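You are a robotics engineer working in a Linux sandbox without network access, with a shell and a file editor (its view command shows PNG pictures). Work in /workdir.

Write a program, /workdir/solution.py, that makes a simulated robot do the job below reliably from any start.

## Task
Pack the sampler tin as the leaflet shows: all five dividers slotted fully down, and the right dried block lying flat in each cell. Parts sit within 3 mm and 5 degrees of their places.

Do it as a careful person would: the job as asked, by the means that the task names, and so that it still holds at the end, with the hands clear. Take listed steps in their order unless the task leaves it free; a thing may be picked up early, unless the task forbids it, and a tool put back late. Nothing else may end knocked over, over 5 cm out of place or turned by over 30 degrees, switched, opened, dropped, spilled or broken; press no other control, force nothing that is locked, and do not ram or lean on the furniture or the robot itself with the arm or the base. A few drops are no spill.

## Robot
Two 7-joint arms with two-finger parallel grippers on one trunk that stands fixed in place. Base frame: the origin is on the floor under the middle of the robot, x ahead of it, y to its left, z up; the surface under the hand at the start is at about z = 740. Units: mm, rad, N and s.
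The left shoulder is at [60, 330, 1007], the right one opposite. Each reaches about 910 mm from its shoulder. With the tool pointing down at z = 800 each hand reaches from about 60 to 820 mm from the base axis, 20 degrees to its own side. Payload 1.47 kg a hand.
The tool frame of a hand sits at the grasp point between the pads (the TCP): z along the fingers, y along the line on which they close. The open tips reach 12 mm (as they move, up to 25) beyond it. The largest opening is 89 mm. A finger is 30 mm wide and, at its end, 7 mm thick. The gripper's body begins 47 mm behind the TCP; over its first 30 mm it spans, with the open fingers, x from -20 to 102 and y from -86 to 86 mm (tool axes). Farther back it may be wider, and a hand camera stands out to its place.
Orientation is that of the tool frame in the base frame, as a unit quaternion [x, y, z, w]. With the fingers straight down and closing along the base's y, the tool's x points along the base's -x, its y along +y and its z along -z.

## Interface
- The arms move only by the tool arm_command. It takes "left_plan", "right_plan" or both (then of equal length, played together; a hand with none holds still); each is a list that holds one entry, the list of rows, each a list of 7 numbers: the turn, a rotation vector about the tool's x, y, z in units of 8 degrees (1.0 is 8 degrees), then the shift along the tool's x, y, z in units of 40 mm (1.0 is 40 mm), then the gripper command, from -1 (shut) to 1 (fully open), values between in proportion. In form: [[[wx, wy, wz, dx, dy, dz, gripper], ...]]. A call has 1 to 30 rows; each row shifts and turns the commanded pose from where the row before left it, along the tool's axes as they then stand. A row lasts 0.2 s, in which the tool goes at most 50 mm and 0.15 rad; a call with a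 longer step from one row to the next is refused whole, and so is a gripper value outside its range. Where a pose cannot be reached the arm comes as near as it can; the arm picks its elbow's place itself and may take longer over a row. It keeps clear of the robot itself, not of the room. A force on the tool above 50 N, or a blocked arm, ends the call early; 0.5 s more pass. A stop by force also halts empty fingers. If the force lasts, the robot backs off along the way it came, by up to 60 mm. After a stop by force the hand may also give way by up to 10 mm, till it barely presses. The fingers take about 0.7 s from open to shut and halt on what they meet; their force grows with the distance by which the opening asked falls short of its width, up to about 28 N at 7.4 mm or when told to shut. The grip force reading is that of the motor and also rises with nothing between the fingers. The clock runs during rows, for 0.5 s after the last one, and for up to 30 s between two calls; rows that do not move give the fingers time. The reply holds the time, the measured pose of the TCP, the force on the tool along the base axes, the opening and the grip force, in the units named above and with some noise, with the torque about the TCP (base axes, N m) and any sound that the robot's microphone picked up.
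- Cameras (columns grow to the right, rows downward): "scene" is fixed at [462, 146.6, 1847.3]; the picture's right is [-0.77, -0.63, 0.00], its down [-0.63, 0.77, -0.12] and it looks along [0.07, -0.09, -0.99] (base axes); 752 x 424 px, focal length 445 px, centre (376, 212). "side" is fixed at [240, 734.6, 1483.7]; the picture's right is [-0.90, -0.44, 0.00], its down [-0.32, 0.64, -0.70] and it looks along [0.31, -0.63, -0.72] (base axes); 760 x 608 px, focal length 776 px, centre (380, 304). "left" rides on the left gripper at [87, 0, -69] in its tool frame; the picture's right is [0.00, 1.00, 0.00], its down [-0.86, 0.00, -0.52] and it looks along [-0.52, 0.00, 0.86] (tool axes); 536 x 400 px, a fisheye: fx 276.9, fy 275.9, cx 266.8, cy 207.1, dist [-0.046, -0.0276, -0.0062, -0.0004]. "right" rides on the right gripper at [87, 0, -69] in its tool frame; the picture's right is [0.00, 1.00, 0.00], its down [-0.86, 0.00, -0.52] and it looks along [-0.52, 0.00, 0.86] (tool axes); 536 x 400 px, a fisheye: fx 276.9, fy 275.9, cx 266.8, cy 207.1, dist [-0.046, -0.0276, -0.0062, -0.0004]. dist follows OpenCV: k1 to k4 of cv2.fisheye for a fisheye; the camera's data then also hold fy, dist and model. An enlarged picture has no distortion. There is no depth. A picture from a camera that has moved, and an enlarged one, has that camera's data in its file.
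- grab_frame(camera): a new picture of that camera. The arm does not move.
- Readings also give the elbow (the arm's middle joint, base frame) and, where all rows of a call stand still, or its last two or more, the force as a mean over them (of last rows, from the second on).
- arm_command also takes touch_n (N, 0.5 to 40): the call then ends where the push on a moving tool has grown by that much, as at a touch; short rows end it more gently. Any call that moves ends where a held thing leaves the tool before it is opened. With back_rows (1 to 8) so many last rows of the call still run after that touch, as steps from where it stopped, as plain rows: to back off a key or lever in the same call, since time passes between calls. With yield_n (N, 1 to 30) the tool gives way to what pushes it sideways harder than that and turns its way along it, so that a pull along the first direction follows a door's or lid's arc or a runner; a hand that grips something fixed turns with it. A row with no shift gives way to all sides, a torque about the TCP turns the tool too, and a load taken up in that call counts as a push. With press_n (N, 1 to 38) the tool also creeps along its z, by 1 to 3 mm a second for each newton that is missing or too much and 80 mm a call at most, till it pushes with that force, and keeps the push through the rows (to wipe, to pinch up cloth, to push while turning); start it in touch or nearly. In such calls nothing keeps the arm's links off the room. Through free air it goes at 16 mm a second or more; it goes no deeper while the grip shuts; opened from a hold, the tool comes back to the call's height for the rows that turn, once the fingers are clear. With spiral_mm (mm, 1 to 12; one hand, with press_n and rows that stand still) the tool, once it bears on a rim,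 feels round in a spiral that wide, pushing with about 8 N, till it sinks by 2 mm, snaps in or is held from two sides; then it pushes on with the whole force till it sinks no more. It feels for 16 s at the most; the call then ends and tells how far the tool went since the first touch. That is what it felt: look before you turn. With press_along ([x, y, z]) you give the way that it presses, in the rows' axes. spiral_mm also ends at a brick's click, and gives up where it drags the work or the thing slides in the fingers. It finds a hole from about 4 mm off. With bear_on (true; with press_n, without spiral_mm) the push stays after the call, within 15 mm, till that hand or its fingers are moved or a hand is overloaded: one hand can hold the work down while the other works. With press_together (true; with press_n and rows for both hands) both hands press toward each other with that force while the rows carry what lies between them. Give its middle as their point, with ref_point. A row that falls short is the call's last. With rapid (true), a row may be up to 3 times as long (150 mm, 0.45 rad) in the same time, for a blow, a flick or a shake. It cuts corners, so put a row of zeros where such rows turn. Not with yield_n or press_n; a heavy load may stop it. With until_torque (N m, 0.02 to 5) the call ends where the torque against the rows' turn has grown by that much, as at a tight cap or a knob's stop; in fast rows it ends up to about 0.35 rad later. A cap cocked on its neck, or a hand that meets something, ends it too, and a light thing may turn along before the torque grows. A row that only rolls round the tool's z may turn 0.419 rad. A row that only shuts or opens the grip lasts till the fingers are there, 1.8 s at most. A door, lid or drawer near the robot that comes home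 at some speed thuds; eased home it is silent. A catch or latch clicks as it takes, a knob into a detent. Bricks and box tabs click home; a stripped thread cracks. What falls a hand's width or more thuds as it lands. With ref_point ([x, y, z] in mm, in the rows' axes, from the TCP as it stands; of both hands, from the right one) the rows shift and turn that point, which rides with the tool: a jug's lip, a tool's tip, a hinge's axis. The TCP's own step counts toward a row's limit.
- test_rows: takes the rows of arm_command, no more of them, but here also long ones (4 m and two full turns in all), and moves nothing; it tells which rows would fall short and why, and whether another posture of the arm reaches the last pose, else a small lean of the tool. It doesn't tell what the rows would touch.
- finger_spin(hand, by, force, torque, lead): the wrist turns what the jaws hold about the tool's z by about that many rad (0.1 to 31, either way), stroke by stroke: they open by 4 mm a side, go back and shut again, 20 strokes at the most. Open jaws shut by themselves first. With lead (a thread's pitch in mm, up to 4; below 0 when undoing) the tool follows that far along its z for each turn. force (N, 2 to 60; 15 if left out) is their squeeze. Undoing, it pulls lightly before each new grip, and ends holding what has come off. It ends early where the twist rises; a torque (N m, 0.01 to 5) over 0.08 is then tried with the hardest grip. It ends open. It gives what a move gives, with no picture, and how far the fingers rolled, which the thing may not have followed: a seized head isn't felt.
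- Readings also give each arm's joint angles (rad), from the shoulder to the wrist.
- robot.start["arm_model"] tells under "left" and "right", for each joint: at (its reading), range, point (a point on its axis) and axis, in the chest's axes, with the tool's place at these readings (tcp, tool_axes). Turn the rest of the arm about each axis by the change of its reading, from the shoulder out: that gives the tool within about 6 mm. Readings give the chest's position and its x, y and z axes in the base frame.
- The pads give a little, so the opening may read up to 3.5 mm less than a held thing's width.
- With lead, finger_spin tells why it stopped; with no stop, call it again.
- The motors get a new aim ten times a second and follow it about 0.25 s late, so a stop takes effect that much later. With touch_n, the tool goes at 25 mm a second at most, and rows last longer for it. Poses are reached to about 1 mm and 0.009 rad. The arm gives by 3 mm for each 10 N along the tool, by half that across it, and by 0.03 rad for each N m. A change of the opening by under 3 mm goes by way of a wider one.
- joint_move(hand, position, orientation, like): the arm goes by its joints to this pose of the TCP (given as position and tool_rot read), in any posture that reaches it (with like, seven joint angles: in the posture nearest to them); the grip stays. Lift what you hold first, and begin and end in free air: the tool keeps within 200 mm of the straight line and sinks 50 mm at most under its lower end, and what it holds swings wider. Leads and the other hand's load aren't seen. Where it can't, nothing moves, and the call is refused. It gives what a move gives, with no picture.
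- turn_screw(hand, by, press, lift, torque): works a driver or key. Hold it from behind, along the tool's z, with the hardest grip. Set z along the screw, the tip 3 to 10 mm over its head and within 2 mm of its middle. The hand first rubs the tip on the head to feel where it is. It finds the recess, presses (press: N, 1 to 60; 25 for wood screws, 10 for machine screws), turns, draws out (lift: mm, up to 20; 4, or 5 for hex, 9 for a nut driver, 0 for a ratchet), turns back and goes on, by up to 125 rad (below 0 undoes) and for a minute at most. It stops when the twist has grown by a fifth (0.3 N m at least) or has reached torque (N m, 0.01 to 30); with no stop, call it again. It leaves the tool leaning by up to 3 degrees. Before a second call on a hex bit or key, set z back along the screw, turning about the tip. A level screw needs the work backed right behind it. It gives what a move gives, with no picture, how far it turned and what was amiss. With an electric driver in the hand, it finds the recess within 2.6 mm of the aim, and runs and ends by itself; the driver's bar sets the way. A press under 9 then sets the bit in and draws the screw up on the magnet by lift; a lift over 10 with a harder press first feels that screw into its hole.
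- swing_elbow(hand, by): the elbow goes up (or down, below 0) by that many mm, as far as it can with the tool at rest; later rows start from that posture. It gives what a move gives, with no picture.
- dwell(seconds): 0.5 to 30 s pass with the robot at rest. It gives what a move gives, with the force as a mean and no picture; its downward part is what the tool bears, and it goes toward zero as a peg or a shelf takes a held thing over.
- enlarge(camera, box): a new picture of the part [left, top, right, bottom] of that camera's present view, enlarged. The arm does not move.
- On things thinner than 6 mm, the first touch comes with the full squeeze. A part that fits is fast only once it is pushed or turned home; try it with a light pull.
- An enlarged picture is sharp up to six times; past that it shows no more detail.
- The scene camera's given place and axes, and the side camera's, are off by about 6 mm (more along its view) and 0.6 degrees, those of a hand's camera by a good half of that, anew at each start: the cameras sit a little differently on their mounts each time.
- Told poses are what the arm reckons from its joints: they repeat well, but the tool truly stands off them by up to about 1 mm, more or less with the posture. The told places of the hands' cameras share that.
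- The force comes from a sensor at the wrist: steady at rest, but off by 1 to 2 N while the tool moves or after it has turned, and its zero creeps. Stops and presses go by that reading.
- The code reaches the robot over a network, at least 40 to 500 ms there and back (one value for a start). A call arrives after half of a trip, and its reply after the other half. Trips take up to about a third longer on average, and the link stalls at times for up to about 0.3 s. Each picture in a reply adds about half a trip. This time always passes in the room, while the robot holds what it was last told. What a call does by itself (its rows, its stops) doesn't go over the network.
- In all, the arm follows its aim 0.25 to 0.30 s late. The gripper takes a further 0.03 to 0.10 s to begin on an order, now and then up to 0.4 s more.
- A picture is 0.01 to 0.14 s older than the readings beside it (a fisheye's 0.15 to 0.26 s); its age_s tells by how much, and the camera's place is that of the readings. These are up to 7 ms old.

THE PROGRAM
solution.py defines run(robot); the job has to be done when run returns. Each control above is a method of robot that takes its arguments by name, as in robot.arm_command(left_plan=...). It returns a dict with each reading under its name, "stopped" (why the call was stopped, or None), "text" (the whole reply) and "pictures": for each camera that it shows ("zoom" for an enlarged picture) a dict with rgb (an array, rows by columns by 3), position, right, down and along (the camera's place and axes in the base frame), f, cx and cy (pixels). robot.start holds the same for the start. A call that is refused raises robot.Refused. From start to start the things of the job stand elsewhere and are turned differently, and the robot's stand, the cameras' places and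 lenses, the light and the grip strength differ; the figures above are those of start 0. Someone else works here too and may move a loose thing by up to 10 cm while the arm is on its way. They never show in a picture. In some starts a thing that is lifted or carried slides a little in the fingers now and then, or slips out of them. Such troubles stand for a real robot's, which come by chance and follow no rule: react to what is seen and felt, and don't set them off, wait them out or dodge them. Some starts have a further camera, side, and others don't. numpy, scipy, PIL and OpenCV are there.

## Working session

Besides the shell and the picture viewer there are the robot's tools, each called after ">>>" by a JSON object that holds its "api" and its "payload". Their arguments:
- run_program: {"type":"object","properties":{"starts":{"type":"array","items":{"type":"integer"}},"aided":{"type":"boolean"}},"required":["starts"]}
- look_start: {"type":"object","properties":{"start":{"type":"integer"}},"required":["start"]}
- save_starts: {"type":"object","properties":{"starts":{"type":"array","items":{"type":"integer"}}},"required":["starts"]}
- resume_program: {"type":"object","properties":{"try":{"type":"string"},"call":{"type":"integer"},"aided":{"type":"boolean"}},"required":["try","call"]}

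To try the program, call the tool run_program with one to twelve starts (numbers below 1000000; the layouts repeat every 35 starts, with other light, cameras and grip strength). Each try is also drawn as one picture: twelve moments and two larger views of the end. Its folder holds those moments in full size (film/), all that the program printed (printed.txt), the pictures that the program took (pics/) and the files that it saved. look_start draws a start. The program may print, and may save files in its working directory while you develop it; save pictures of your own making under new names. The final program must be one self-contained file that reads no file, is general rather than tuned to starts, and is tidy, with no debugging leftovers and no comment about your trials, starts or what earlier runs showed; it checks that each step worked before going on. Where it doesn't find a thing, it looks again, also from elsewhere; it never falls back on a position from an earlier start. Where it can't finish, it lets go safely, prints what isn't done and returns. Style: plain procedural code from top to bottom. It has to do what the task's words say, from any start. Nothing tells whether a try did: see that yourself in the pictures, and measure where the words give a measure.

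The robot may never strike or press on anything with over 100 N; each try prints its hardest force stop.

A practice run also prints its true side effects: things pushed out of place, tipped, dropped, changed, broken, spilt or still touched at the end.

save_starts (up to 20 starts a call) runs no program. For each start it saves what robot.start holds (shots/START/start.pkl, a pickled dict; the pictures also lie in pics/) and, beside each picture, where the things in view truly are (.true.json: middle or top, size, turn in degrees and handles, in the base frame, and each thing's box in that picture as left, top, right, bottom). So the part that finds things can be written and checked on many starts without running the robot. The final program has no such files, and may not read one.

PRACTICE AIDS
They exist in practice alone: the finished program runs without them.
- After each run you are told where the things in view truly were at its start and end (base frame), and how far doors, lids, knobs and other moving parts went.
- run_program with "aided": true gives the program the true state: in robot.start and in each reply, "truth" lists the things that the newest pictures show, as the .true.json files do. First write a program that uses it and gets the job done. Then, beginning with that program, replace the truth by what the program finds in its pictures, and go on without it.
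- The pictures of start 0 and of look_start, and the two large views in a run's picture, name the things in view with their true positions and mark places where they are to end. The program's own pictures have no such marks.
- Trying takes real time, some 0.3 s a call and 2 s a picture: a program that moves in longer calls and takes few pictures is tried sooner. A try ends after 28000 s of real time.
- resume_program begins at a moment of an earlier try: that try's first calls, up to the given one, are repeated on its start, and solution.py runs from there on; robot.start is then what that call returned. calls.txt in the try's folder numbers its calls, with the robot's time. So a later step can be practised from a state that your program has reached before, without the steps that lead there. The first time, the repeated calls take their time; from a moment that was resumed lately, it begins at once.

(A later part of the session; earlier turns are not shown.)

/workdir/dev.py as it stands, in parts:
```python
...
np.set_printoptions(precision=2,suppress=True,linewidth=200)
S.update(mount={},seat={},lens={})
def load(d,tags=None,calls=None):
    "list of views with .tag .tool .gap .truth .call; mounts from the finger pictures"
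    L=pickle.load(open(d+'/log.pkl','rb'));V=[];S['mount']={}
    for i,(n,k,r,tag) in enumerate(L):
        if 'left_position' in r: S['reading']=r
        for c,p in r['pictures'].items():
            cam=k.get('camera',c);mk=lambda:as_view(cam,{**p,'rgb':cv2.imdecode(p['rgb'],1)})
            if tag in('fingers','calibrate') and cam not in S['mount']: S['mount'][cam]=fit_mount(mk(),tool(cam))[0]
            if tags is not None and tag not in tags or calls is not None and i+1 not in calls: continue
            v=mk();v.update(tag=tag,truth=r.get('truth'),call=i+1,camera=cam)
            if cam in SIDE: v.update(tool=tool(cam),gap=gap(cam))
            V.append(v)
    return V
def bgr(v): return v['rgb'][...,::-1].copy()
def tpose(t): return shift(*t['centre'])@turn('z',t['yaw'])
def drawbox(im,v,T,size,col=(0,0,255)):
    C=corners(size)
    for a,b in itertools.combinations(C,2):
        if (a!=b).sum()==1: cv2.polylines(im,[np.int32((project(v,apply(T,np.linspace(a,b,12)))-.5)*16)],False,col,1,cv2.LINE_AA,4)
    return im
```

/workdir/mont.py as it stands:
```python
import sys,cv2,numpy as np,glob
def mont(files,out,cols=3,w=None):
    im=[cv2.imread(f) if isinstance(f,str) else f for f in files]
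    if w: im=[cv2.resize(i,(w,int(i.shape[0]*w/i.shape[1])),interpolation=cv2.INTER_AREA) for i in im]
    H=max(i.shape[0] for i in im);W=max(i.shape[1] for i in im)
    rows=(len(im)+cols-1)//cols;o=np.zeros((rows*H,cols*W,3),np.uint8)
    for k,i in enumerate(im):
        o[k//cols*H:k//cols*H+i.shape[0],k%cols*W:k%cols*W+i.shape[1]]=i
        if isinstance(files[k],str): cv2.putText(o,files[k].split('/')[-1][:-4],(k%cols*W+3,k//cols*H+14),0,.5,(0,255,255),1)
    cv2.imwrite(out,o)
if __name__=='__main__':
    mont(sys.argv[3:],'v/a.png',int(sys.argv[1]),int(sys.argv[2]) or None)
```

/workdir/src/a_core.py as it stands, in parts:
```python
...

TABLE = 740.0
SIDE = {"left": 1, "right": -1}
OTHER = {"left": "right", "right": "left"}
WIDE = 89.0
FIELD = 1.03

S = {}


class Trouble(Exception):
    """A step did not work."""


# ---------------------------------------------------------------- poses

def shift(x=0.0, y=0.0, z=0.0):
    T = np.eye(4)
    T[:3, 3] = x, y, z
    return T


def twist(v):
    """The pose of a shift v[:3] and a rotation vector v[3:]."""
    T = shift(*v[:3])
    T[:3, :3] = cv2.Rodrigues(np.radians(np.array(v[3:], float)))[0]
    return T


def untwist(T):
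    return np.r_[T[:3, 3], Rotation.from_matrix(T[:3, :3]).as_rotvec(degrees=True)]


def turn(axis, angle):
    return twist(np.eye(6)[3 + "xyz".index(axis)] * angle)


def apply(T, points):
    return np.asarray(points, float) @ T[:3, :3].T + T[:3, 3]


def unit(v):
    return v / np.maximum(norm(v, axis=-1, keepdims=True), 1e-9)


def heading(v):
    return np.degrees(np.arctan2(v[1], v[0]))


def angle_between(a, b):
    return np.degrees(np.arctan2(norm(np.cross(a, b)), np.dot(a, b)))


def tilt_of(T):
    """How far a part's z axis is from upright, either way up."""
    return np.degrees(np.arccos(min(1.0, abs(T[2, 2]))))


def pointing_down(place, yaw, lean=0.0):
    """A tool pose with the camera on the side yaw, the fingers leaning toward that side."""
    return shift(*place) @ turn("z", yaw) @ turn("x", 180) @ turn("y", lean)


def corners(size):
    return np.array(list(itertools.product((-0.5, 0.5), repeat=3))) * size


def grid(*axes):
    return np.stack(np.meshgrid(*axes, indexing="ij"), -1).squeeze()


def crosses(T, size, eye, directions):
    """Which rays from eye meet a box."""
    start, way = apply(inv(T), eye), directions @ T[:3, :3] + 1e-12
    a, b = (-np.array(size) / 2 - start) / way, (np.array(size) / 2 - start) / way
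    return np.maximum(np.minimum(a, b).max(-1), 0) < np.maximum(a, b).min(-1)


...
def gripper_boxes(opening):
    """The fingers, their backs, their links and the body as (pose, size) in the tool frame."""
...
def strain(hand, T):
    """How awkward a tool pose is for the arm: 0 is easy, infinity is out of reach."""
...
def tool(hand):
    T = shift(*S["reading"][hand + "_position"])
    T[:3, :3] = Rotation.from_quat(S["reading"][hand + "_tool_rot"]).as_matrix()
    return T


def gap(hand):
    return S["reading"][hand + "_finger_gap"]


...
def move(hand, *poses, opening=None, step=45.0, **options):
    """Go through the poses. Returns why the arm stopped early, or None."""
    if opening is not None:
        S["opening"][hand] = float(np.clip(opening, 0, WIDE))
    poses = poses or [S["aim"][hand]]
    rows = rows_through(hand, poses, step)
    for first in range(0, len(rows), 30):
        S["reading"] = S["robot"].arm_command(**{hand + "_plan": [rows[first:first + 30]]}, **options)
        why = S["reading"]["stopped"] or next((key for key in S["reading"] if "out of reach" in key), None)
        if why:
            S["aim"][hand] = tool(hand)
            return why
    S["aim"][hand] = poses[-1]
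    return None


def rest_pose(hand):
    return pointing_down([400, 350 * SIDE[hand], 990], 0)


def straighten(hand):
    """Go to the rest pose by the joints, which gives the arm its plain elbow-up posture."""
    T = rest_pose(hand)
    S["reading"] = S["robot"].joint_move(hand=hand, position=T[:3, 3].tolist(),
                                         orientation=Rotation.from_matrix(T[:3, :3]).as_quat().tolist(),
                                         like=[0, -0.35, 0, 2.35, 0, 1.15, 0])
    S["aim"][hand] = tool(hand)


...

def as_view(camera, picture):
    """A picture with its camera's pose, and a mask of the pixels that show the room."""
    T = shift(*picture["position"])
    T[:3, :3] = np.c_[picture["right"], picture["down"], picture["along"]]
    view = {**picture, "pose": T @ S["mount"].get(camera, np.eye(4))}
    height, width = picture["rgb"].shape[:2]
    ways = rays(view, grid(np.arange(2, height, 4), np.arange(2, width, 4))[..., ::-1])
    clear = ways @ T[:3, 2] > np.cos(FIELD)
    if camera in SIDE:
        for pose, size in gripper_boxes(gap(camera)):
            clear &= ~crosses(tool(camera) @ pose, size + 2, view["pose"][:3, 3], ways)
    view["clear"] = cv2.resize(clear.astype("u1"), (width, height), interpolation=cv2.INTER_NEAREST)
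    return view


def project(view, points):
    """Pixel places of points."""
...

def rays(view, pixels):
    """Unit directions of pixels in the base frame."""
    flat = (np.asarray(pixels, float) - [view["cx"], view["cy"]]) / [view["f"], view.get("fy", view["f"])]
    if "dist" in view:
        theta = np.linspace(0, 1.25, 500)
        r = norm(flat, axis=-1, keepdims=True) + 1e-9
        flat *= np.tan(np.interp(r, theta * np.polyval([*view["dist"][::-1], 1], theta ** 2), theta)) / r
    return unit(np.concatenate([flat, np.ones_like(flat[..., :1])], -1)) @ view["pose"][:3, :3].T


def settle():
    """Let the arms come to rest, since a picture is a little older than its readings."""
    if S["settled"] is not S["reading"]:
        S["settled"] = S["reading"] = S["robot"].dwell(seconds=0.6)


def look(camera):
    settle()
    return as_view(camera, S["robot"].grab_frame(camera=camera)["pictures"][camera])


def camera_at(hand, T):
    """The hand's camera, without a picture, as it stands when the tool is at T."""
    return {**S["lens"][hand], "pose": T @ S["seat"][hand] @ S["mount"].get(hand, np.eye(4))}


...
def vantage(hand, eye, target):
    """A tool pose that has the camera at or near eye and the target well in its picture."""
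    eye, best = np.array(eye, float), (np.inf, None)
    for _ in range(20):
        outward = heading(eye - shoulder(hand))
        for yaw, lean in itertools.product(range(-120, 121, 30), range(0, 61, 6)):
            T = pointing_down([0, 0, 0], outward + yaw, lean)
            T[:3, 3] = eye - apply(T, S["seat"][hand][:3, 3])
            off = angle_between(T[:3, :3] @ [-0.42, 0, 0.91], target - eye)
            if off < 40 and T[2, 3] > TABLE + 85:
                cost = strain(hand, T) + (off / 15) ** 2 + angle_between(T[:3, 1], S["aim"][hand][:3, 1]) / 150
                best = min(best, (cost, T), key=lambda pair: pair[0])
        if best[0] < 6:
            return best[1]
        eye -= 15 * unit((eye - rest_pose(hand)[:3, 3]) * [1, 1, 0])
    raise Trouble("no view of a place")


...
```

View /workdir/v/a.png

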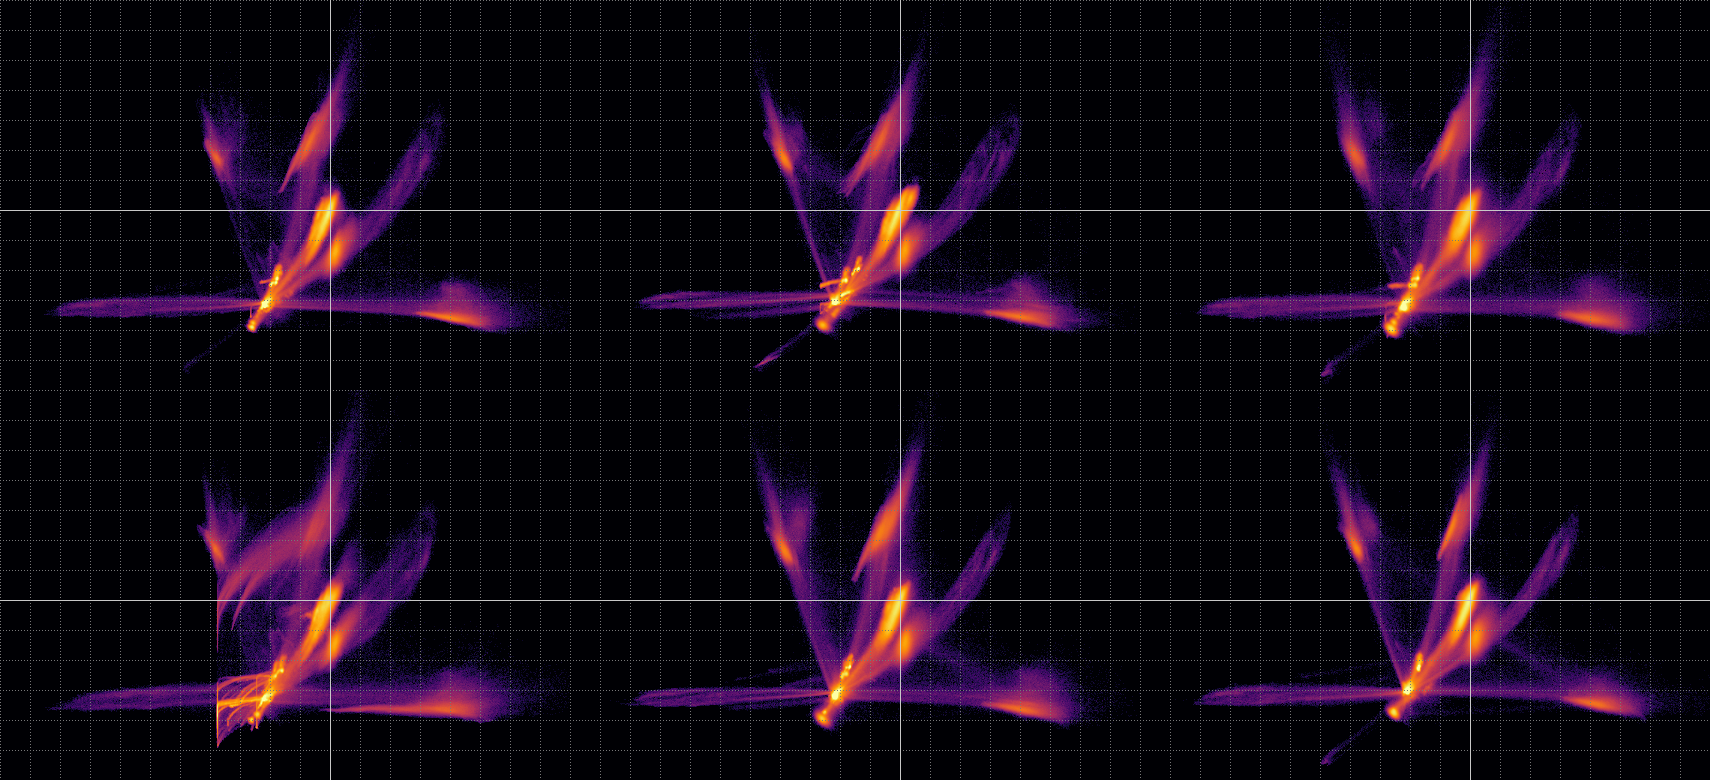

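```bash
cd /workdir && python - <<'E'
s=open('src/a_core.py').read()
s=s.replace('''view = {**picture, "pose"''','''view = {**picture, "camera": camera, "pose"''')
s=s.replace('''FIELD = 1.03
''','''FIELD = 1.03

PATTERN = [["strawberry", "corn", "pea", "beef"],
           ["corn", "beef", "beef", "corn"],
           ["beef", "pea", "corn", "strawberry"]]
DIVIDERS = ["long divider", "short divider"]
BLOCKS = ["beef", "pea", "corn", "strawberry"]
SIZE = {"long divider": np.array([199.0, 3, 22]), "short divider": np.array([149.0, 3, 22]),
        **{kind: np.array([42.0, 42, 32]) for kind in BLOCKS}}

# Each colour is a line in the plane of log(red / green) and log(green / blue), with the table's wood at zero.
COLOURS = {"wood": [(-0.06, -0.13), (0.03, 0.07)], "grey": [(-0.26, -0.40), (-0.06, -0.10)],
           "beef": [(0.01, -0.18), (0.04, -0.08)], "pea": [(-0.36, 0.10), (-0.42, 0.40)],
           "corn": [(-0.14, 0.10), (0.05, 0.50)], "strawberry": [(0.25, -0.33), (0.60, -0.35)],
           "long divider": [(-0.50, -0.32), (-0.90, -0.33)], "short divider": [(0.15, -0.03), (0.38, 0.30)]}
''')
open('src/a_core.py','w').write(s)
E
cat > src/b_fit.py <<'E'


# ---------------------------------------------------------------- reading pictures

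def chroma(view):
    level = np.log(cv2.GaussianBlur(view["rgb"].astype("f4"), (0, 0), 0.7 if "dist" in view else 1.3) + 6)
    return level[..., :2] - level[..., 1:]


def stain(view, kind):
    """An image that is 1 where the picture has the colour of this kind of part."""
    if "colours" not in view:
        tint = chroma(view) - S["wood"][view["camera"]]
        burnt = view["rgb"][..., 0] > 247
        tint[burnt, 0] = np.maximum(tint[burnt, 0], 0.25 * tint[burnt, 1] - 0.13)
        distances = []
        for a, b in np.array(list(COLOURS.values()), "f4"):
            along = np.clip((tint - a) @ (b - a) / norm(b - a) ** 2, 0, 1)
            distances.append(norm(tint - a - along[..., None] * (b - a), axis=-1))
        view["colours"] = np.argmin(distances, axis=0)
    return (view["colours"] == list(COLOURS).index(kind)).astype("f4")


def sample(view, image, points):
    """The values of an image where a grid of points appears in it; zero outside."""
    return cv2.remap(image, (project(view, points) - 0.5).astype("f4"), None, cv2.INTER_LINEAR)


def plane_points(T, radius, pitch):
    steps = np.arange(-round(radius / pitch), round(radius / pitch) + 1) * pitch
    return apply(T, grid(steps, steps, [0]))


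def blend(pictures, points):
    """The (view, image) pairs laid onto a grid of points; views from straight above count most."""
    total, weights = 0, 1e-3
    for view, image in pictures:
        weight = sample(view, view["clear"], points) * unit(view["pose"][:3, 3] - points)[..., 2] ** 6
        total, weights = total + weight * sample(view, image, points), weights + weight
    return (total / weights).astype("f4")


def best_match(image, T, pitch, angles, rate):
    """The rating and the pose of the place and turn that rate likes best in an image of the plane of T."""
    middle, found = (len(image) - 1) / 2, []
    for angle in angles:
        turned = cv2.warpAffine(image, cv2.getRotationMatrix2D((middle, middle), -float(angle), 1), image.shape)
        _, rating, _, (y, x) = cv2.minMaxLoc(rate(turned))
        found.append((rating, T @ turn("z", angle) @ shift((x - middle) * pitch, (y - middle) * pitch)))
    return max(found, key=lambda pair: pair[0])


def feature_points(pictures):
    """The points in space where matching features of the (view, mask) pairs meet."""
    seen, points = [], [np.zeros((0, 3))]
    for view, mask in pictures:
        grey = cv2.cvtColor(view["rgb"], cv2.COLOR_RGB2GRAY)
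        keys, marks = cv2.SIFT_create(contrastThreshold=0.015).detectAndCompute(grey, np.uint8(mask * view["clear"]))
        if keys:
            seen.append((view["pose"][:3, 3], rays(view, np.array([key.pt for key in keys]) + 0.25), marks))
    for (a, rays_a, marks_a), (b, rays_b, marks_b) in itertools.combinations(seen, 2):
        pairs = cv2.BFMatcher(crossCheck=True).match(marks_a, marks_b)
        u, v = rays_a[[pair.queryIdx for pair in pairs]], rays_b[[pair.trainIdx for pair in pairs]]
        normal = np.cross(u, v)
        depth = np.sum(np.cross(b - a, v) * normal, axis=1) / (np.sum(normal ** 2, axis=1) + 1e-9)
        points.append((a + u * depth[:, None])[abs(unit(normal) @ (b - a)) < 0.008 * depth])
    return np.vstack(points)


def main_plane(points, tolerance):
    """The pose, z up and y level, of the plane on which most of the points lie."""
    if len(points) < 12:
        raise Trouble("too little of it was seen")
    a, b, c = points[np.random.default_rng(0).integers(len(points), size=(3, 500))]
    normals = unit(np.cross(b - a, c - a))
    near = (abs(points @ normals.T - np.sum(normals * a, axis=1)) < tolerance) & normals.any(axis=1)
    points = points[near[:, near.sum(0).argmax()]]
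    normal = np.linalg.eigh(np.cov(points.T))[1][:, 0]
    normal *= np.sign(normal[2])
    return shift(*points.mean(0)) @ turn("z", heading(normal)) @ turn("y", angle_between(normal, [0, 0, 1]))


def box_outline(size, eye):
    """The edges that bound a box as seen from eye: their two ends and their outward direction."""
    half, axes, edges = np.array(size) / 2, np.eye(3), []
    for along, a, b in itertools.product(range(3), (-1, 1), (-1, 1)):
        i, j = (along + 1) % 3, (along + 2) % 3
        if (a * eye[i] > half[i]) != (b * eye[j] > half[j]):
            out = a * axes[i] + b * axes[j]
            edges.append([(out - axes[along]) * half, (out + axes[along]) * half, out])
    return edges


def trace(view, image, T, edges, reach, order=1, blur=0.7, spacing=2.0, screens=()):
    """Look across edges, given in the frame T, for a fall (order 1) or a ridge (order 2) of the image.

    Gives a row for each visible point of the edges: its place, the direction across the edge, and how far off
    and how strong the fall or ridge is. Screens are boxes that may stand in the way.
    """
    eye, points, across = view["pose"][:3, 3], [], []
    for a, b, out in edges:
        a, b = apply(T, [a, b])
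        count, normal = max(1, round(norm(b - a) / spacing)), unit(np.cross(b - a, a - eye))
        points += list(a + (np.arange(count)[:, None] + 0.5) / count * (b - a))
        across += [normal * np.sign(normal @ T[:3, :3] @ out)] * count
    points, across, pitch = np.array(points), np.array(across), blur / 3
    steps = np.arange(-round(reach / pitch) - 9, round(reach / pitch) + 10) * pitch
    lines = points[:, None] + across[:, None] * steps[:, None]
    strength = -ndimage.gaussian_filter1d(sample(view, image, lines), 3, order=order) * 2.5 * 3 ** order
    clear = ndimage.minimum_filter1d(sample(view, view["clear"], lines), 13) > 0
    peaks = clear & (strength == ndimage.maximum_filter1d(strength, 3)) & (abs(steps) <= reach)
    i, k = np.arange(len(points)), np.argmax(np.maximum(strength, 0) * peaks * (2 - (steps / reach) ** 2), axis=1)
    before, best, after = strength[i, k - 1], strength[i, k], strength[i, k + 1]
    offset = steps[k] + pitch * (after - before) / np.maximum(4 * best - 2 * before - 2 * after, 1e-6)
    visible = clear[:, len(steps) // 2]
    for pose, size in screens:
        visible &= ~crosses(pose, size, eye, points - eye)
    return np.c_[points, across, offset * (k > 0), best * (k > 0)][visible]


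def fit_pose(traced, T, spread, reaches, tolerance=1.4):
    """Move a pose, by about spread, till the edges that traced(pose, reach) finds agree with it.

    Returns the pose and the share of the visible outline that was found within the tolerance.
    """
    start, share = T, 0.0
    for reach in reaches:
        found = np.vstack(traced(T, reach))
        across, offset, strength = found[:, 3:6] @ T[:3, :3], found[:, 6], np.minimum(found[:, 7], 1)
        slope = np.c_[across, np.radians(np.cross(apply(inv(T), found[:, :3]), across))]
        stiffness, change = np.diag(1 / np.square(spread)), np.zeros(6)
        for width in np.geomspace(reach, max(reach / 6, tolerance / 3), 8):
            weight = (strength / tolerance) ** 2 / (1 + ((offset - slope @ change) / width) ** 2)
            change = np.linalg.solve((slope.T * weight) @ slope + stiffness,
                                     (slope.T * weight) @ offset - stiffness @ untwist(inv(start) @ T))
        T = T @ twist(change)
        share = np.sum((strength > 0.5) & (abs(offset - slope @ change) < tolerance)) / max(len(found), 25)
    return T, share


# ---------------------------------------------------------------- the shapes of the things

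def fit_mount(view):
    """How a hand's camera sits off its told place, from the outline of the open fingers."""
    finger = np.array([[[11, 44.35, 11.05], [-10, 44.35, 11.05], [0, -1, 1]],
                       [[-14.1, 44.15, 6], [-14.1, 44.15, -22], [-1, -1, 0]],
                       [[14.3, 47, 11.8], [14.3, 50.3, 11.8], [1, 0, 1]],
                       [[15.1, 51.9, 11], [15.1, 51.9, -2], [1, 1, 0]],
                       [[7.9, 58.25, -1], [7.9, 58.3, -20], [1, 1, 0]]])
    edges, darkness = np.r_[finger, finger * [1, -1, 1]], view["rgb"].max(-1) / np.float32(-40)
    whole, to_tool = {**view, "clear": np.ones_like(view["clear"])}, inv(seat(view["camera"]))
    seen, share = fit_pose(lambda T, reach: [trace(whole, darkness, T @ to_tool, edges, reach, 1, 0.4, 0.7)],
                           view["pose"], [3, 3, 3, 0.25, 0.25, 0.25], (12, 8, 5, 3, 2, 1, 1), 0.7)
    return inv(seen) @ view["pose"], share


def trace_part(view, kind, T, reach, screens=()):
    size = SIZE[kind] + BUMPS.get(kind, 0)
    return trace(view, stain(view, kind), T, box_outline(size, apply(inv(T), view["pose"][:3, 3])), reach, screens=screens)


def fit_part(views, kind, T, spread, reaches, screens=()):
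    return fit_pose(lambda pose, reach: [trace_part(view, kind, pose, reach, screens) for view in views],
                    T, spread, reaches, 2.4 if kind in BLOCKS else 1.2)


def trace_tin(view, T, reach):
    """The bright line of the tin's rim, and the outlines of the dividers in it."""
    rim = np.array([[[100.8, -70, 12.6], [100.8, 70, 12.6], [1, 0, 0]], [[-95, 76, 12.6], [95, 76, 12.6], [0, 1, 0]]])
    blocks = [(T @ place, SIZE[kind] + 3) for kind, place in S["packed"] if kind in BLOCKS]
    shine = view["rgb"][..., 2] / np.float32(30)
    return [trace(view, shine, T, np.r_[rim, rim * [-1, -1, 1]], reach, order=2, screens=blocks)] + [
        trace_part(view, kind, T @ place, reach, blocks + tin_walls(T)) for kind, place in S["packed"] if kind in DIVIDERS]


def tin_walls(T):
    return [(T @ shift(101.5 * side), np.array([3, 156, 26])) for side in (1, -1)] + [
        (T @ shift(0, 76.5 * side), np.array([206, 3, 26])) for side in (1, -1)]


def rate_tin(image):
    """How much of the rim's bright line surrounds each pixel, at one pixel a millimetre."""
    rating = 0
    for axis, half, length in ((0, 101, 141), (1, 76, 191)):
        smooth = ndimage.uniform_filter1d(image, 15, 1 - axis)
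        ridge = smooth - np.maximum(np.roll(smooth, 2, axis), np.roll(smooth, -2, axis))
        line = ndimage.uniform_filter1d(cv2.dilate(np.clip(ridge / 6, 0, 1), None), length, 1 - axis)
        rating = rating + np.roll(line, half, axis) + np.roll(line, -half, axis)
    return rating / 4


def search_tin(views, middle, radius):
    plane = shift(middle[0], middle[1], TABLE + 30.6)
    image = blend([(view, view["rgb"][..., 2]) for view in views], plane_points(plane, radius, 1))
    return best_match(image, plane, 1, np.arange(0, 180, 1.5), rate_tin)[1] @ shift(z=-12.6)


def locate_block(views, kind, near):
    """A block's pose from close views: first the plane of its upper face, then that face's outline."""
    points = feature_points([(view, stain(view, kind)) for view in views])
    points = points[(norm((points - near[:3, 3])[:, :2], axis=1) < 24) & (abs(points[:, 2] - TABLE - 50) < 50)]
    plane = main_plane(points, 1.8)
    spots = plane_points(plane, 45, 0.5)
    face = np.min([sample(view, stain(view, kind), spots) for view in views], axis=0) - 0.5
    found = []
    for width, inward in ((42, shift(z=-16 - BUMPS[kind] / 2)), (32, shift(z=-21 - BUMPS[kind] / 2) @ turn("x", 90))):
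        guess = best_match(face, plane, 0.5, range(0, 180, 3), lambda image: cv2.blur(image, (2 * width + 3, 87)))[1]
        found.append(fit_part(views, kind, guess @ inward, [3, 3, 3, 2, 2, 2], (5, 3, 3)))
    return max(found, key=lambda pair: pair[1])
E
python - <<'E'
s=open('/workdir/src/a_core.py').read()
s=s.replace('''
# Each colour''','''BUMPS = {"beef": 0, "pea": 0, "corn": 0, "strawberry": 0}

# Each colour''')
s=s.replace('''def crosses(T, size, eye, directions):
    """Which rays from eye meet a box."""
    start, way = apply(inv(T), eye), directions @ T[:3, :3] + 1e-12''','''def crosses(T, size, eye, ways):
    """Which of the lines from eye to eye + ways meet a box."""
    start, way = apply(inv(T), eye), ways @ T[:3, :3] + 1e-12''').replace('''< np.maximum(a, b).min(-1)''','''< np.minimum(np.maximum(a, b).min(-1), 1)''')
s=s.replace('''view["pose"][:3, 3], ways)''','''view["pose"][:3, 3], 500 * ways)''')
s=s.replace('''def as_view(camera, picture):''','''def seat(hand):
    """The told pose of a hand's camera in the tool frame."""
    return shift(86.65, 0, -68.65 - 0.25 * SIDE[hand]) @ turn("y", -31.15) @ turn("z", 90)


def as_view(camera, picture):''').replace('S["seat"][hand][:3, 3]','seat(hand)[:3, 3]').replace('T @ S["seat"][hand] @','T @ seat(hand) @')
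open('/workdir/src/a_core.py','w').write(s)
s=open('/workdir/dev.py').read()
s=s.replace("S['mount'][cam]=fit_mount(mk(),tool(cam))[0]","v=mk();S['mount'][cam]=fit_mount(v)[0];S['wood'][cam]=np.median(chroma(v)[200:330,190:340],(0,1))").replace("S.update(mount={},","S.update(wood={},packed=[],held={},mount={},")
open('/workdir/dev.py','w').write(s)
E
cat > t1.py <<'E'
from dev import *
o=[];A={}
for s in (1,2,9,14,15,17):
  V=load('runs/009_start%d'%s,('survey','block'));t0=time.time()
  P=tpose([t for t in V[2]['truth'] if 'tin' in t['name']][0]);T=search_tin(V[1:4]+V[7:8],(620,60),300);print(s,'tin',untwist(inv(P)@T)[[0,1,5]],round(time.time()-t0,1))
  V=V[8:]
  for i in range(0,len(V),3):
    W=V[i:i+3];c=np.mean([v['pose'][:3,3]+v['pose'][:3,2]*(771-v['pose'][2,3])/v['pose'][2,2] for v in W],0)
    kind=max(BLOCKS,key=lambda k:stain(W[0],k)[180:360,180:360].mean());t0=time.time()
    pts=feature_points([(v,stain(v,kind)) for v in W])
    try: T,sh=locate_block(W,kind,shift(*c))
    except Trouble as e: print('  ',kind,e);continue
    tr=[t for t in W[0]['truth'] if norm(t['centre']-T[:3,3])<20]
    f=np.vstack([trace_part(v,kind,T,4) for v in W]);q=apply(inv(T),pts);q=q[abs(q[:,2]-16)<6]
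    print('  ',kind[:4],len(pts),len(q),'sh',round(sh,2),'off',np.median(f[f[:,7]>.5,6]).round(1),'top',np.median(q[:,2]).round(1),'tilt',tilt_of(T).round(1),*((T[:3,3]-tr[0]['centre'],((heading(T[:3,0])-tr[0]['yaw']+45)%90-45).round(1),tr[0]['tilt']) if tr else (T[:3,3],)))
    if i>=len(V)-9 or i==0: o.append(drawbox(bgr(W[0])//2+np.uint8(bgr(W[0])//2*stain(W[0],kind)[...,None]),W[0],T,SIZE[kind],(255,255,0)))
mont(o,'v/a.png',8,230)
E
python t1.py
```

```text
1 tin [-0.97 -1.02 -0.5 ] 1.7
   beef 450 404 sh 0.99 off -0.6 top 18.6 tilt 1.2 [-0.79  0.16 -3.97] -0.1 0
   beef 421 368 sh 0.98 off -0.3 top 17.2 tilt 33.5 [-0.42  0.41 -3.15] 0.3 32
   stra 194 164 sh 0.97 off -0.6 top 18.4 tilt 0.6 [-0.77  0.17 -5.63] -0.8 0
   corn 307 279 sh 0.98 off -0.3 top 17.1 tilt 1.4 [-0.78  0.11 -3.71] 0.4 0
   pea too little of it was seen
2 tin [  0.41  -0.86 179.5 ] 1.8
   beef 513 455 sh 0.98 off -0.3 top 17.6 tilt 27.5 [-0.43 -0.35 -3.5 ] 1.0 28
   beef 476 445 sh 0.99 off -0.4 top 18.5 tilt 1.8 [ 0.19  0.1  -2.76] 0.1 0
   stra 194 163 sh 0.96 off -0.6 top 18.4 tilt 1.6 [-0.47 -0.04 -5.15] -0.4 0
   corn 308 275 sh 0.98 off -0.4 top 17.3 tilt 1.8 [ 0.2   0.09 -2.87] 0.0 0
   pea 202 188 sh 0.95 off -0.5 top 17.4 tilt 1.5 [ 722.24 -443.03  767.73]
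9 tin [0.24 0.31 0.5 ] 1.4
   beef 411 362 sh 0.99 off -0.3 top 18.4 tilt 6.5 [-0.7  -0.05 -3.61] -0.6 7
   beef 379 339 sh 0.9 off -0.5 top 18.3 tilt 2.0 [-0.2   0.53 -3.51] -0.0 0
   stra 197 159 sh 0.95 off -0.6 top 18.1 tilt 0.7 [-0.87  0.66 -5.17] -0.6 0
   corn 257 214 sh 0.97 off -0.4 top 17.5 tilt 0.9 [-0.8   0.51 -3.58] -0.0 0
   corn too little of it was seen
14 tin [   1.29    2.13 -179.5 ] 1.6
   beef 303 267 sh 0.98 off -0.5 top 18.4 tilt 0.9 [-0.32  0.69 -3.61] -0.2 0
   beef 295 268 sh 0.97 off -0.4 top 18.1 tilt 1.5 [ 0.02  0.63 -3.34] -0.8 0
   stra 124 94 sh 0.95 off -0.6 top 18.5 tilt 1.2 [-0.33  0.75 -5.47] -0.6 0
   corn 160 144 sh 0.94 off -0.5 top 17.1 tilt 0.7 [ 0.04  0.95 -3.22] 0.3 0
   pea too little of it was seen
15 tin [ 0.5   0.44 -0.5 ] 1.8
   beef 476 412 sh 0.99 off -0.6 top 19.0 tilt 1.7 [-0.22 -0.39 -4.05] 0.5 0
   beef 486 436 sh 0.97 off -0.6 top 18.2 tilt 1.9 [-0.09 -0.56 -3.25] -0.2 0
   stra 233 198 sh 0.86 off -0.3 top 18.2 tilt 10.3 [-0.19 -2.   -4.38] -0.3 0
   corn 259 56 sh 0.68 off -0.1 top 15.6 tilt 61.8 [-2.07 -1.19  6.67] -23.1 31
   corn 300 269 sh 0.97 off -0.4 top 17.2 tilt 2.3 [-0.08 -0.44 -3.52] 1.1 0
   pea 214 198 sh 0.97 off -0.3 top 17.8 tilt 3.6 [ 710.2  -232.43  766.77]
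17 tin [ -1.57   0.2  179.5 ] 1.8
   beef 354 322 sh 0.98 off -0.6 top 18.9 tilt 1.7 [-0.36 -0.25 -4.46] -0.3 0
   beef 471 424 sh 0.99 off -0.2 top 17.6 tilt 20.2 [-0.81  0.15 -3.35] 0.8 22
   stra 199 176 sh 0.95 off -0.7 top 18.0 tilt 0.4 [-0.83  0.86 -5.42] -0.3 0
   corn 308 266 sh 0.98 off -0.3 top 17.2 tilt 1.3 [-1.02  0.13 -4.22] -0.5 0
   pea 168 156 sh 0.98 off -0.3 top 17.3 tilt 0.9 [ 733.91 -388.18  766.17]
```

View /workdir/v/a.png

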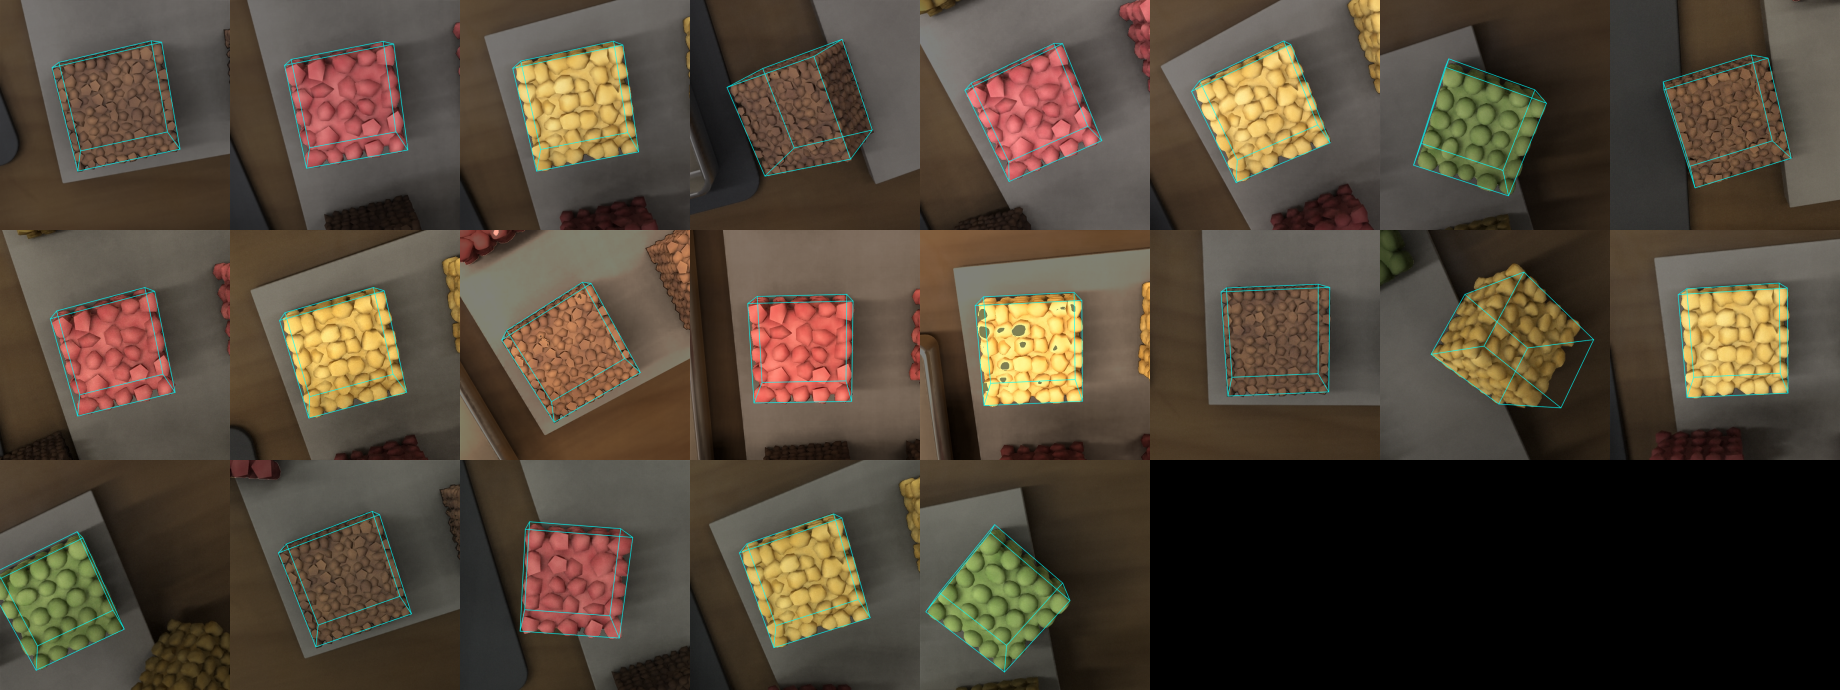

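```bash
cd /workdir && python - <<'E'
s=open('src/a_core.py').read()
s=s.replace('''BUMPS = {"beef": 0, "pea": 0, "corn": 0, "strawberry": 0}
''','''NOTCHES = {"long divider": [(-50, 0, 7), (0, 0, 7), (50, 0, 7)], "short divider": [(-25, 0, -7), (25, 0, -7)]}
ROUGHNESS = {"beef": 1.2, "pea": 2.5, "corn": 2.3, "strawberry": 3.0}
''')
s=s.replace('''TABLE = 740.0
''','''TABLE = 740.0
TRAVEL = TABLE + 125
''')
s=s.replace('''        for pose, size in gripper_boxes(gap(camera)):
''','''        load = [(S["held"][camera][1], SIZE[S["held"][camera][0]] + 4)] if camera in S["held"] and hide_load else []
        for pose, size in gripper_boxes(gap(camera)) + load:
''').replace('def as_view(camera, picture):','def as_view(camera, picture, hide_load=True):')
a=s.index('def rest_pose');b=s.index('def straighten')
s=s[:a]+'''def go(hand, *poses, **options):
    """A move that has to get there."""
    why = move(hand, *poses, **options)
    if why:
        raise Trouble(why)


def settle():
    """Let the arms come to rest, since they follow late and a picture is older than its readings."""
    if S["settled"] is not S["reading"]:
        S["settled"] = S["reading"] = S["robot"].dwell(seconds=0.6)


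def go_exactly(hand, *poses, **options):
    """A move that makes up for what the arm is off at its end."""
    go(hand, *poses, **options)
    for _ in range(3):
        settle()
        error = untwist(inv(poses[-1]) @ tool(hand))
        if norm(error[:3]) < 0.9 and norm(error[3:]) < 0.5:
            return
        S["aim"][hand] = poses[-1] @ twist(0.8 * error)
        go(hand, poses[-1])


def raised(T, height):
    return shift(z=height) @ T


def aloft(T):
    """The pose above T at which the hand and its load clear everything on the table."""
    return raised(T, max(0, TRAVEL - T[2, 3]))


def rest_pose(hand):
    return pointing_down([380, 400 * SIDE[hand], 990], 0)


def park(hand):
    if norm((S["aim"][hand] - rest_pose(hand))[:3, 3]) > 20:
        go(hand, aloft(S["aim"][hand]), rest_pose(hand))


'''+s[b:]
a=s.index('def settle():',s.index('def rays'))
s=s[:a]+'''def look(hand, hide_load=True):
    settle()
    return as_view(hand, S["robot"].grab_frame(camera=hand)["pictures"][hand], hide_load)


def zoom(hand, middle, width):
    """An enlarged picture from the hand's camera that is so wide at this point."""
    settle()
    lens = {**S["robot"].start["pictures"][hand], "pose": tool(hand) @ seat(hand) @ S["mount"][hand]}
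    pixels = project(lens, middle + corners([width, width, 0]) @ lens["pose"][:3, :3].T)
    size = np.array(lens["rgb"].shape[1::-1])
    low = np.clip(pixels.min(0), 0, size - 30)
    high = np.clip(pixels.max(0), low + 30, size)
    return as_view(hand, S["robot"].enlarge(camera=hand, box=np.r_[low, high].tolist())["pictures"]["zoom"])


def vantage(hand, eye, target):
    """A tool pose that has the camera at or near eye and the target well in its picture."""
    eye = np.array(eye, float)
    for _ in range(25):
        found = [(np.inf, None)]
        for yaw, lean in itertools.product(range(-60, 61, 20), range(0, 61, 6)):
            T = pointing_down([0, 0, 0], yaw, lean)
            T[:3, 3] = eye - apply(T, seat(hand)[:3, 3])
            off = angle_between(T[:3, :3] @ [-0.42, 0, 0.91], target - eye)
            if off < 40 and T[2, 3] > TRAVEL - 20:
                found.append((strain(hand, T) + (off / 15) ** 2 + (yaw / 50) ** 2, T))
        cost, T = min(found, key=first)
        if cost < 5:
            return T
        eye -= 15 * unit((eye - rest_pose(hand)[:3, 3]) * [1, 1, 0])
    raise Trouble("a place cannot be viewed")


def take_post(hand, eye, target):
    """Bring a hand's camera to eye, with the other hand out of the way."""
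    park(OTHER[hand])
    go(hand, vantage(hand, eye, np.array(target, float)), opening=None if hand in S["held"] else WIDE)
'''
s=s.replace('''def shift(x=0.0''','''def first(entry):
    return entry[0]


def shift(x=0.0''').replace('''for first in range(0, len(rows), 30):''','''for at in range(0, len(rows), 30):''').replace('rows[first:first + 30]','rows[at:at + 30]')
open('src/a_core.py','w').write(s)

s=open('src/b_fit.py').read()
s=s.replace('key=lambda pair: pair[0]','key=first')
a=s.index('def trace_part');b=s.index('def trace_tin')
s=s[:a]+'''def trace_part(view, kind, T, reach, screens=()):
    """A part's outline. That of a block runs a little inside the tips of its grains."""
    edges = box_outline(SIZE[kind] - (kind in BLOCKS) * np.array([1.7, 1.7, 3]), apply(inv(T), view["pose"][:3, 3]))
    return trace(view, stain(view, kind), T, edges, reach, screens=screens)


def trace_surface(points, kind, T, reach):
    """Points on a block's faces as rows like those of trace."""
    local = apply(inv(T), points)
    beyond = abs(local) - SIZE[kind] / 2 + ROUGHNESS[kind]
    across = (np.eye(3)[beyond.argmax(1)] * np.sign(local)) @ T[:3, :3].T
    return np.c_[points, across, beyond.max(1), np.full(len(points), 0.7)][abs(beyond.max(1)) < 2 * reach]


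def fit_part(views, kind, T, spread, reaches, screens=(), points=None):
    def traced(pose, reach):
        surface = [] if points is None else [trace_surface(points, kind, pose, reach)]
        return [trace_part(view, kind, pose, reach, screens) for view in views] + surface
    return fit_pose(traced, T, spread, reaches, 2.4 if kind in BLOCKS else 1.2)


'''+s[b:]
s=s.replace('''    Returns the pose and the share of the visible outline that was found within the tolerance.''','''    Returns the share of the visible outline that was found within the tolerance, and the pose.''').replace('''    return T, share
''','''    return share, T
''').replace('seen, share = fit_pose','share, seen = fit_pose').replace('return inv(seen) @ view["pose"], share','return share, inv(seen) @ view["pose"]')
s=s[:s.index('def locate_block')]+'''def fit_tin(views, T, reaches=(5, 3, 1.5)):
    return fit_pose(lambda pose, reach: [rows for view in views for rows in trace_tin(view, pose, reach)],
                    T, [6, 6, 0.5, 0.2, 0.2, 4], reaches)


def search_parts(views, kind, middle, radius):
    """The rough poses of the parts of a kind around middle that are not packed yet."""
    block, (length, width, _) = kind in BLOCKS, SIZE[kind]
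    plane = shift(middle[0], middle[1], TABLE + (31 if block else 20))
    spots = plane_points(plane, radius, 2)
    image = blend([(view, stain(view, kind)) for view in views], spots)
    image *= inside(*WORKPLACE, spots) & ~np.any([inside(*box, spots) for box in S["leaflet"]], axis=0)
    image = image if block else cv2.dilate(image, None)
    taken, found = [S["tin"] @ place for name, place in S["packed"] if name == kind], []
    while len(found) < 6:
        for pose in taken + found[-1:]:
            image *= ~inside(pose, (length + 4, width + (4 if block else 24), 99), spots)
        rating, pose = best_match(image, plane, 2, range(0, 90, 9) if block else np.arange(0, 180, 1.5),
                                  lambda turned: cv2.blur(turned, (int(width / 2), int(length / 2))))
        if rating < 0.5:
            break
        found.append(pose)
    return found


def fit_block(views, kind, near, screens):
    """A block's pose from close views: the plane of its upper face, then that face's outline, then all of it."""
    points = feature_points([(view, stain(view, kind)) for view in views])
    plane = main_plane(points[inside(shift(*near[:3, 3]), (50, 50, 110), points)], 2.5)
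    spots = plane_points(plane, 45, 1)
    face = np.min([sample(view, stain(view, kind), spots) for view in views], axis=0)
    found = []
    for width, depth, roll, turns in ((41, 16, 0, 90), (31, 21, 90, 180)):
        for angle in range(0, turns, 30):
            top = best_match(face, plane, 1, range(angle, angle + 30, 3), lambda image: cv2.blur(image, (width, 41)))[1]
            guess = top @ shift(z=ROUGHNESS[kind] - depth) @ turn("x", roll)
            pose = fit_part(views, kind, guess, [6, 6, 3, 6, 6, 12], (8, 5, 3, 3), screens, points)[1]
            found.append(fit_part(views, kind, pose, [0.01] * 6, (4,), screens))
    return max(found, key=first)


def fit_divider(views, kind, near, screens):
    """A divider's pose from close views, however it stands or lies, with its notches on the proper side."""
    guesses = [raised(near, TABLE + height - near[2, 3]) @ turn("x", roll)
               for height in (3, 18, 33) for roll in (0, 45, 90, -45)]
    share, pose = max((fit_part(views, kind, guess, [15, 15, 15, 30, 10, 5], (14, 9, 5, 3, 2), screens)
                       for guess in guesses), key=first)
    ways = [pose, pose @ turn("x", 180)]
    if tilt_of(pose) < 50:
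        return share, max(ways, key=lambda T: T[2, 2])
    notches = np.array(NOTCHES[kind])[:, None] + grid([-1, 0, 1], [0], range(-3, 4)).reshape(-1, 3)
    return share, min(ways, key=lambda T: sum(sample(view, stain(view, kind), apply(T, notches)).sum() for view in views))
'''
s=s.replace('inside(*WORKPLACE, spots)','inside(shift(590, 40, TABLE), (600, 1220, 200), spots)')
open('src/b_fit.py','w').write(s)
s=open('src/a_core.py').read()
s=s.replace('''def crosses(''','''def beyond(T, size, points):
    """How far points lie outside a box; below zero inside it."""
    return np.max(abs(apply(inv(T), points)) - np.array(size) / 2, axis=-1)


def inside(T, size, points):
    return beyond(T, size, points) < 0


def crosses(''').replace('''def tilt_of(''','''def distance(A, B):
    """How far apart two poses are, as seen from above."""
    return norm((A - B)[:2, 3])


def levelled(T):
    return shift(*T[:3, 3]) @ turn("z", heading(T[:3, 0]))


def tilt_of(''')
open('src/a_core.py','w').write(s)
s=open('src/b_fit.py').read()
s=s.replace('''    beyond = abs(local) - SIZE[kind] / 2 + ROUGHNESS[kind]
    across = (np.eye(3)[beyond.argmax(1)] * np.sign(local)) @ T[:3, :3].T
    return np.c_[points, across, beyond.max(1), np.full(len(points), 0.7)][abs(beyond.max(1)) < 2 * reach]''','''    out = abs(local) - SIZE[kind] / 2 + ROUGHNESS[kind]
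    across = (np.eye(3)[out.argmax(1)] * np.sign(local)) @ T[:3, :3].T
    return np.c_[points, across, out.max(1), np.full(len(points), 0.7)][abs(out.max(1)) < 2 * reach]''')
open('src/b_fit.py','w').write(s)
s=open('dev.py').read().replace("fit_mount(v)[0]","fit_mount(v)[1]").replace("packed=[],","packed=[],leaflet=[],loose=[],misses=[],")
open('dev.py','w').write(s)
E
cat > t1.py <<'E'
from dev import *
for s in (1,2,9,14,15,17):
  V=load('runs/009_start%d'%s,('survey','block','div'));W=[v for v in V if v['tag']=='survey'];t0=time.time()
  TR=load('runs/009_start%d'%s,('scene',))[0]['truth']
  pts=feature_points([(v,1) for v in W[2:4]+W[6:]]);pts=pts[inside(shift(900,0,940),(500,900,280),pts)];L=main_plane(pts,6)
  foot=L@shift((L[2,3]-740)/-L[2,0]);print(s,len(pts),(abs(apply(inv(L),pts)[:,2])<6).sum(),foot[:3,3],heading(L[:3,2]).round(),tilt_of(L).round(),round(time.time()-t0,1))
  S['leaflet']=[(L@shift(z=-200),np.array([600,560,400]))];t0=time.time()
  for k in SIZE:
    F=search_parts(W,k,(590,40),640);print('  ',k[:5],len(F),[int(min(norm(t['centre'][:2]-f[:2,3]) for t in TR)) for f in F],end='')
  print(round(time.time()-t0,1))
  D=[v for v in V if v['tag']=='div']
  for k,W,t in zip(DIVIDERS,(D[:2],D[2:]),(TR[1],TR[5])):
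    t0=time.time();P=tpose(t);g=min(search_parts(W,k,P[:2,3],200),key=lambda T:distance(T,P));sh,T=fit_divider(W,k,g,[]);print('   ',k[:5],round(sh,2),untwist(inv(P)@T@turn('z',180*(T[:3,0]@P[:3,0]<0))),t['tilt'],round(time.time()-t0,1))
  V=[v for v in V if v['tag']=='block']
  for i in range(0,len(V)-3 if s in(1,15) else 0,3):
    W=V[i:i+3];c=np.mean([v['pose'][:3,3]+v['pose'][:3,2]*(771-v['pose'][2,3])/v['pose'][2,2] for v in W],0)
    kind=max(BLOCKS,key=lambda k:stain(W[0],k)[180:360,180:360].mean());t0=time.time()
    sh,T=fit_block(W,kind,shift(*c),[]);tr=[t for t in TR if norm(t['centre']-T[:3,3])<20]
    print('   ',kind[:4],round(sh,2),'tilt',tilt_of(T).round(1),T[:3,3]-tr[0]['centre'],((heading(T[:3,0])-tr[0]['yaw']+45)%90-45).round(1),tr[0]['tilt'],round(time.time()-t0,1))
E
python t1.py; grep -h "shut" runs/00[78]*/log.txt | head -0; python - <<'E'
import pickle,glob,numpy as np
G=[]
for f in glob.glob('/workdir/runs/00[78]*/log.pkl'):
    for n,k,r in pickle.load(open(f,'rb')):
        for h in ('left','right'):
            if h+'_plan' in k: G.append((round((k[h+'_plan'][0][-1][6]+1)*44.5,1),r[h+'_finger_gap'],r[h+'_finger_force']))
G=np.array(G)
for a in np.unique(G[:,0]): print(a,np.percentile(G[G[:,0]==a,1:],(0,1,10,50,90,100),axis=0).T.round(1).tolist())
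E
```

```text
Traceback (most recent call last):
  File "/workdir/t1.py", line 5, in <module>
    pts=feature_points([(v,1) for v in W[2:4]+W[6:]]);pts=pts[inside(shift(900,0,940),(500,900,280),pts)];L=main_plane(pts,6)
                                                                                                            ~~~~~~~~~~^^^^^^^
  File "/workdir/src/b_fit.py", line 73, in main_plane
    raise Trouble("too little of it was seen")
dev.Trouble: too little of it was seen
Traceback (most recent call last):
  File "<stdin>", line 4, in <module>
ValueError: too many values to unpack (expected 3)
```

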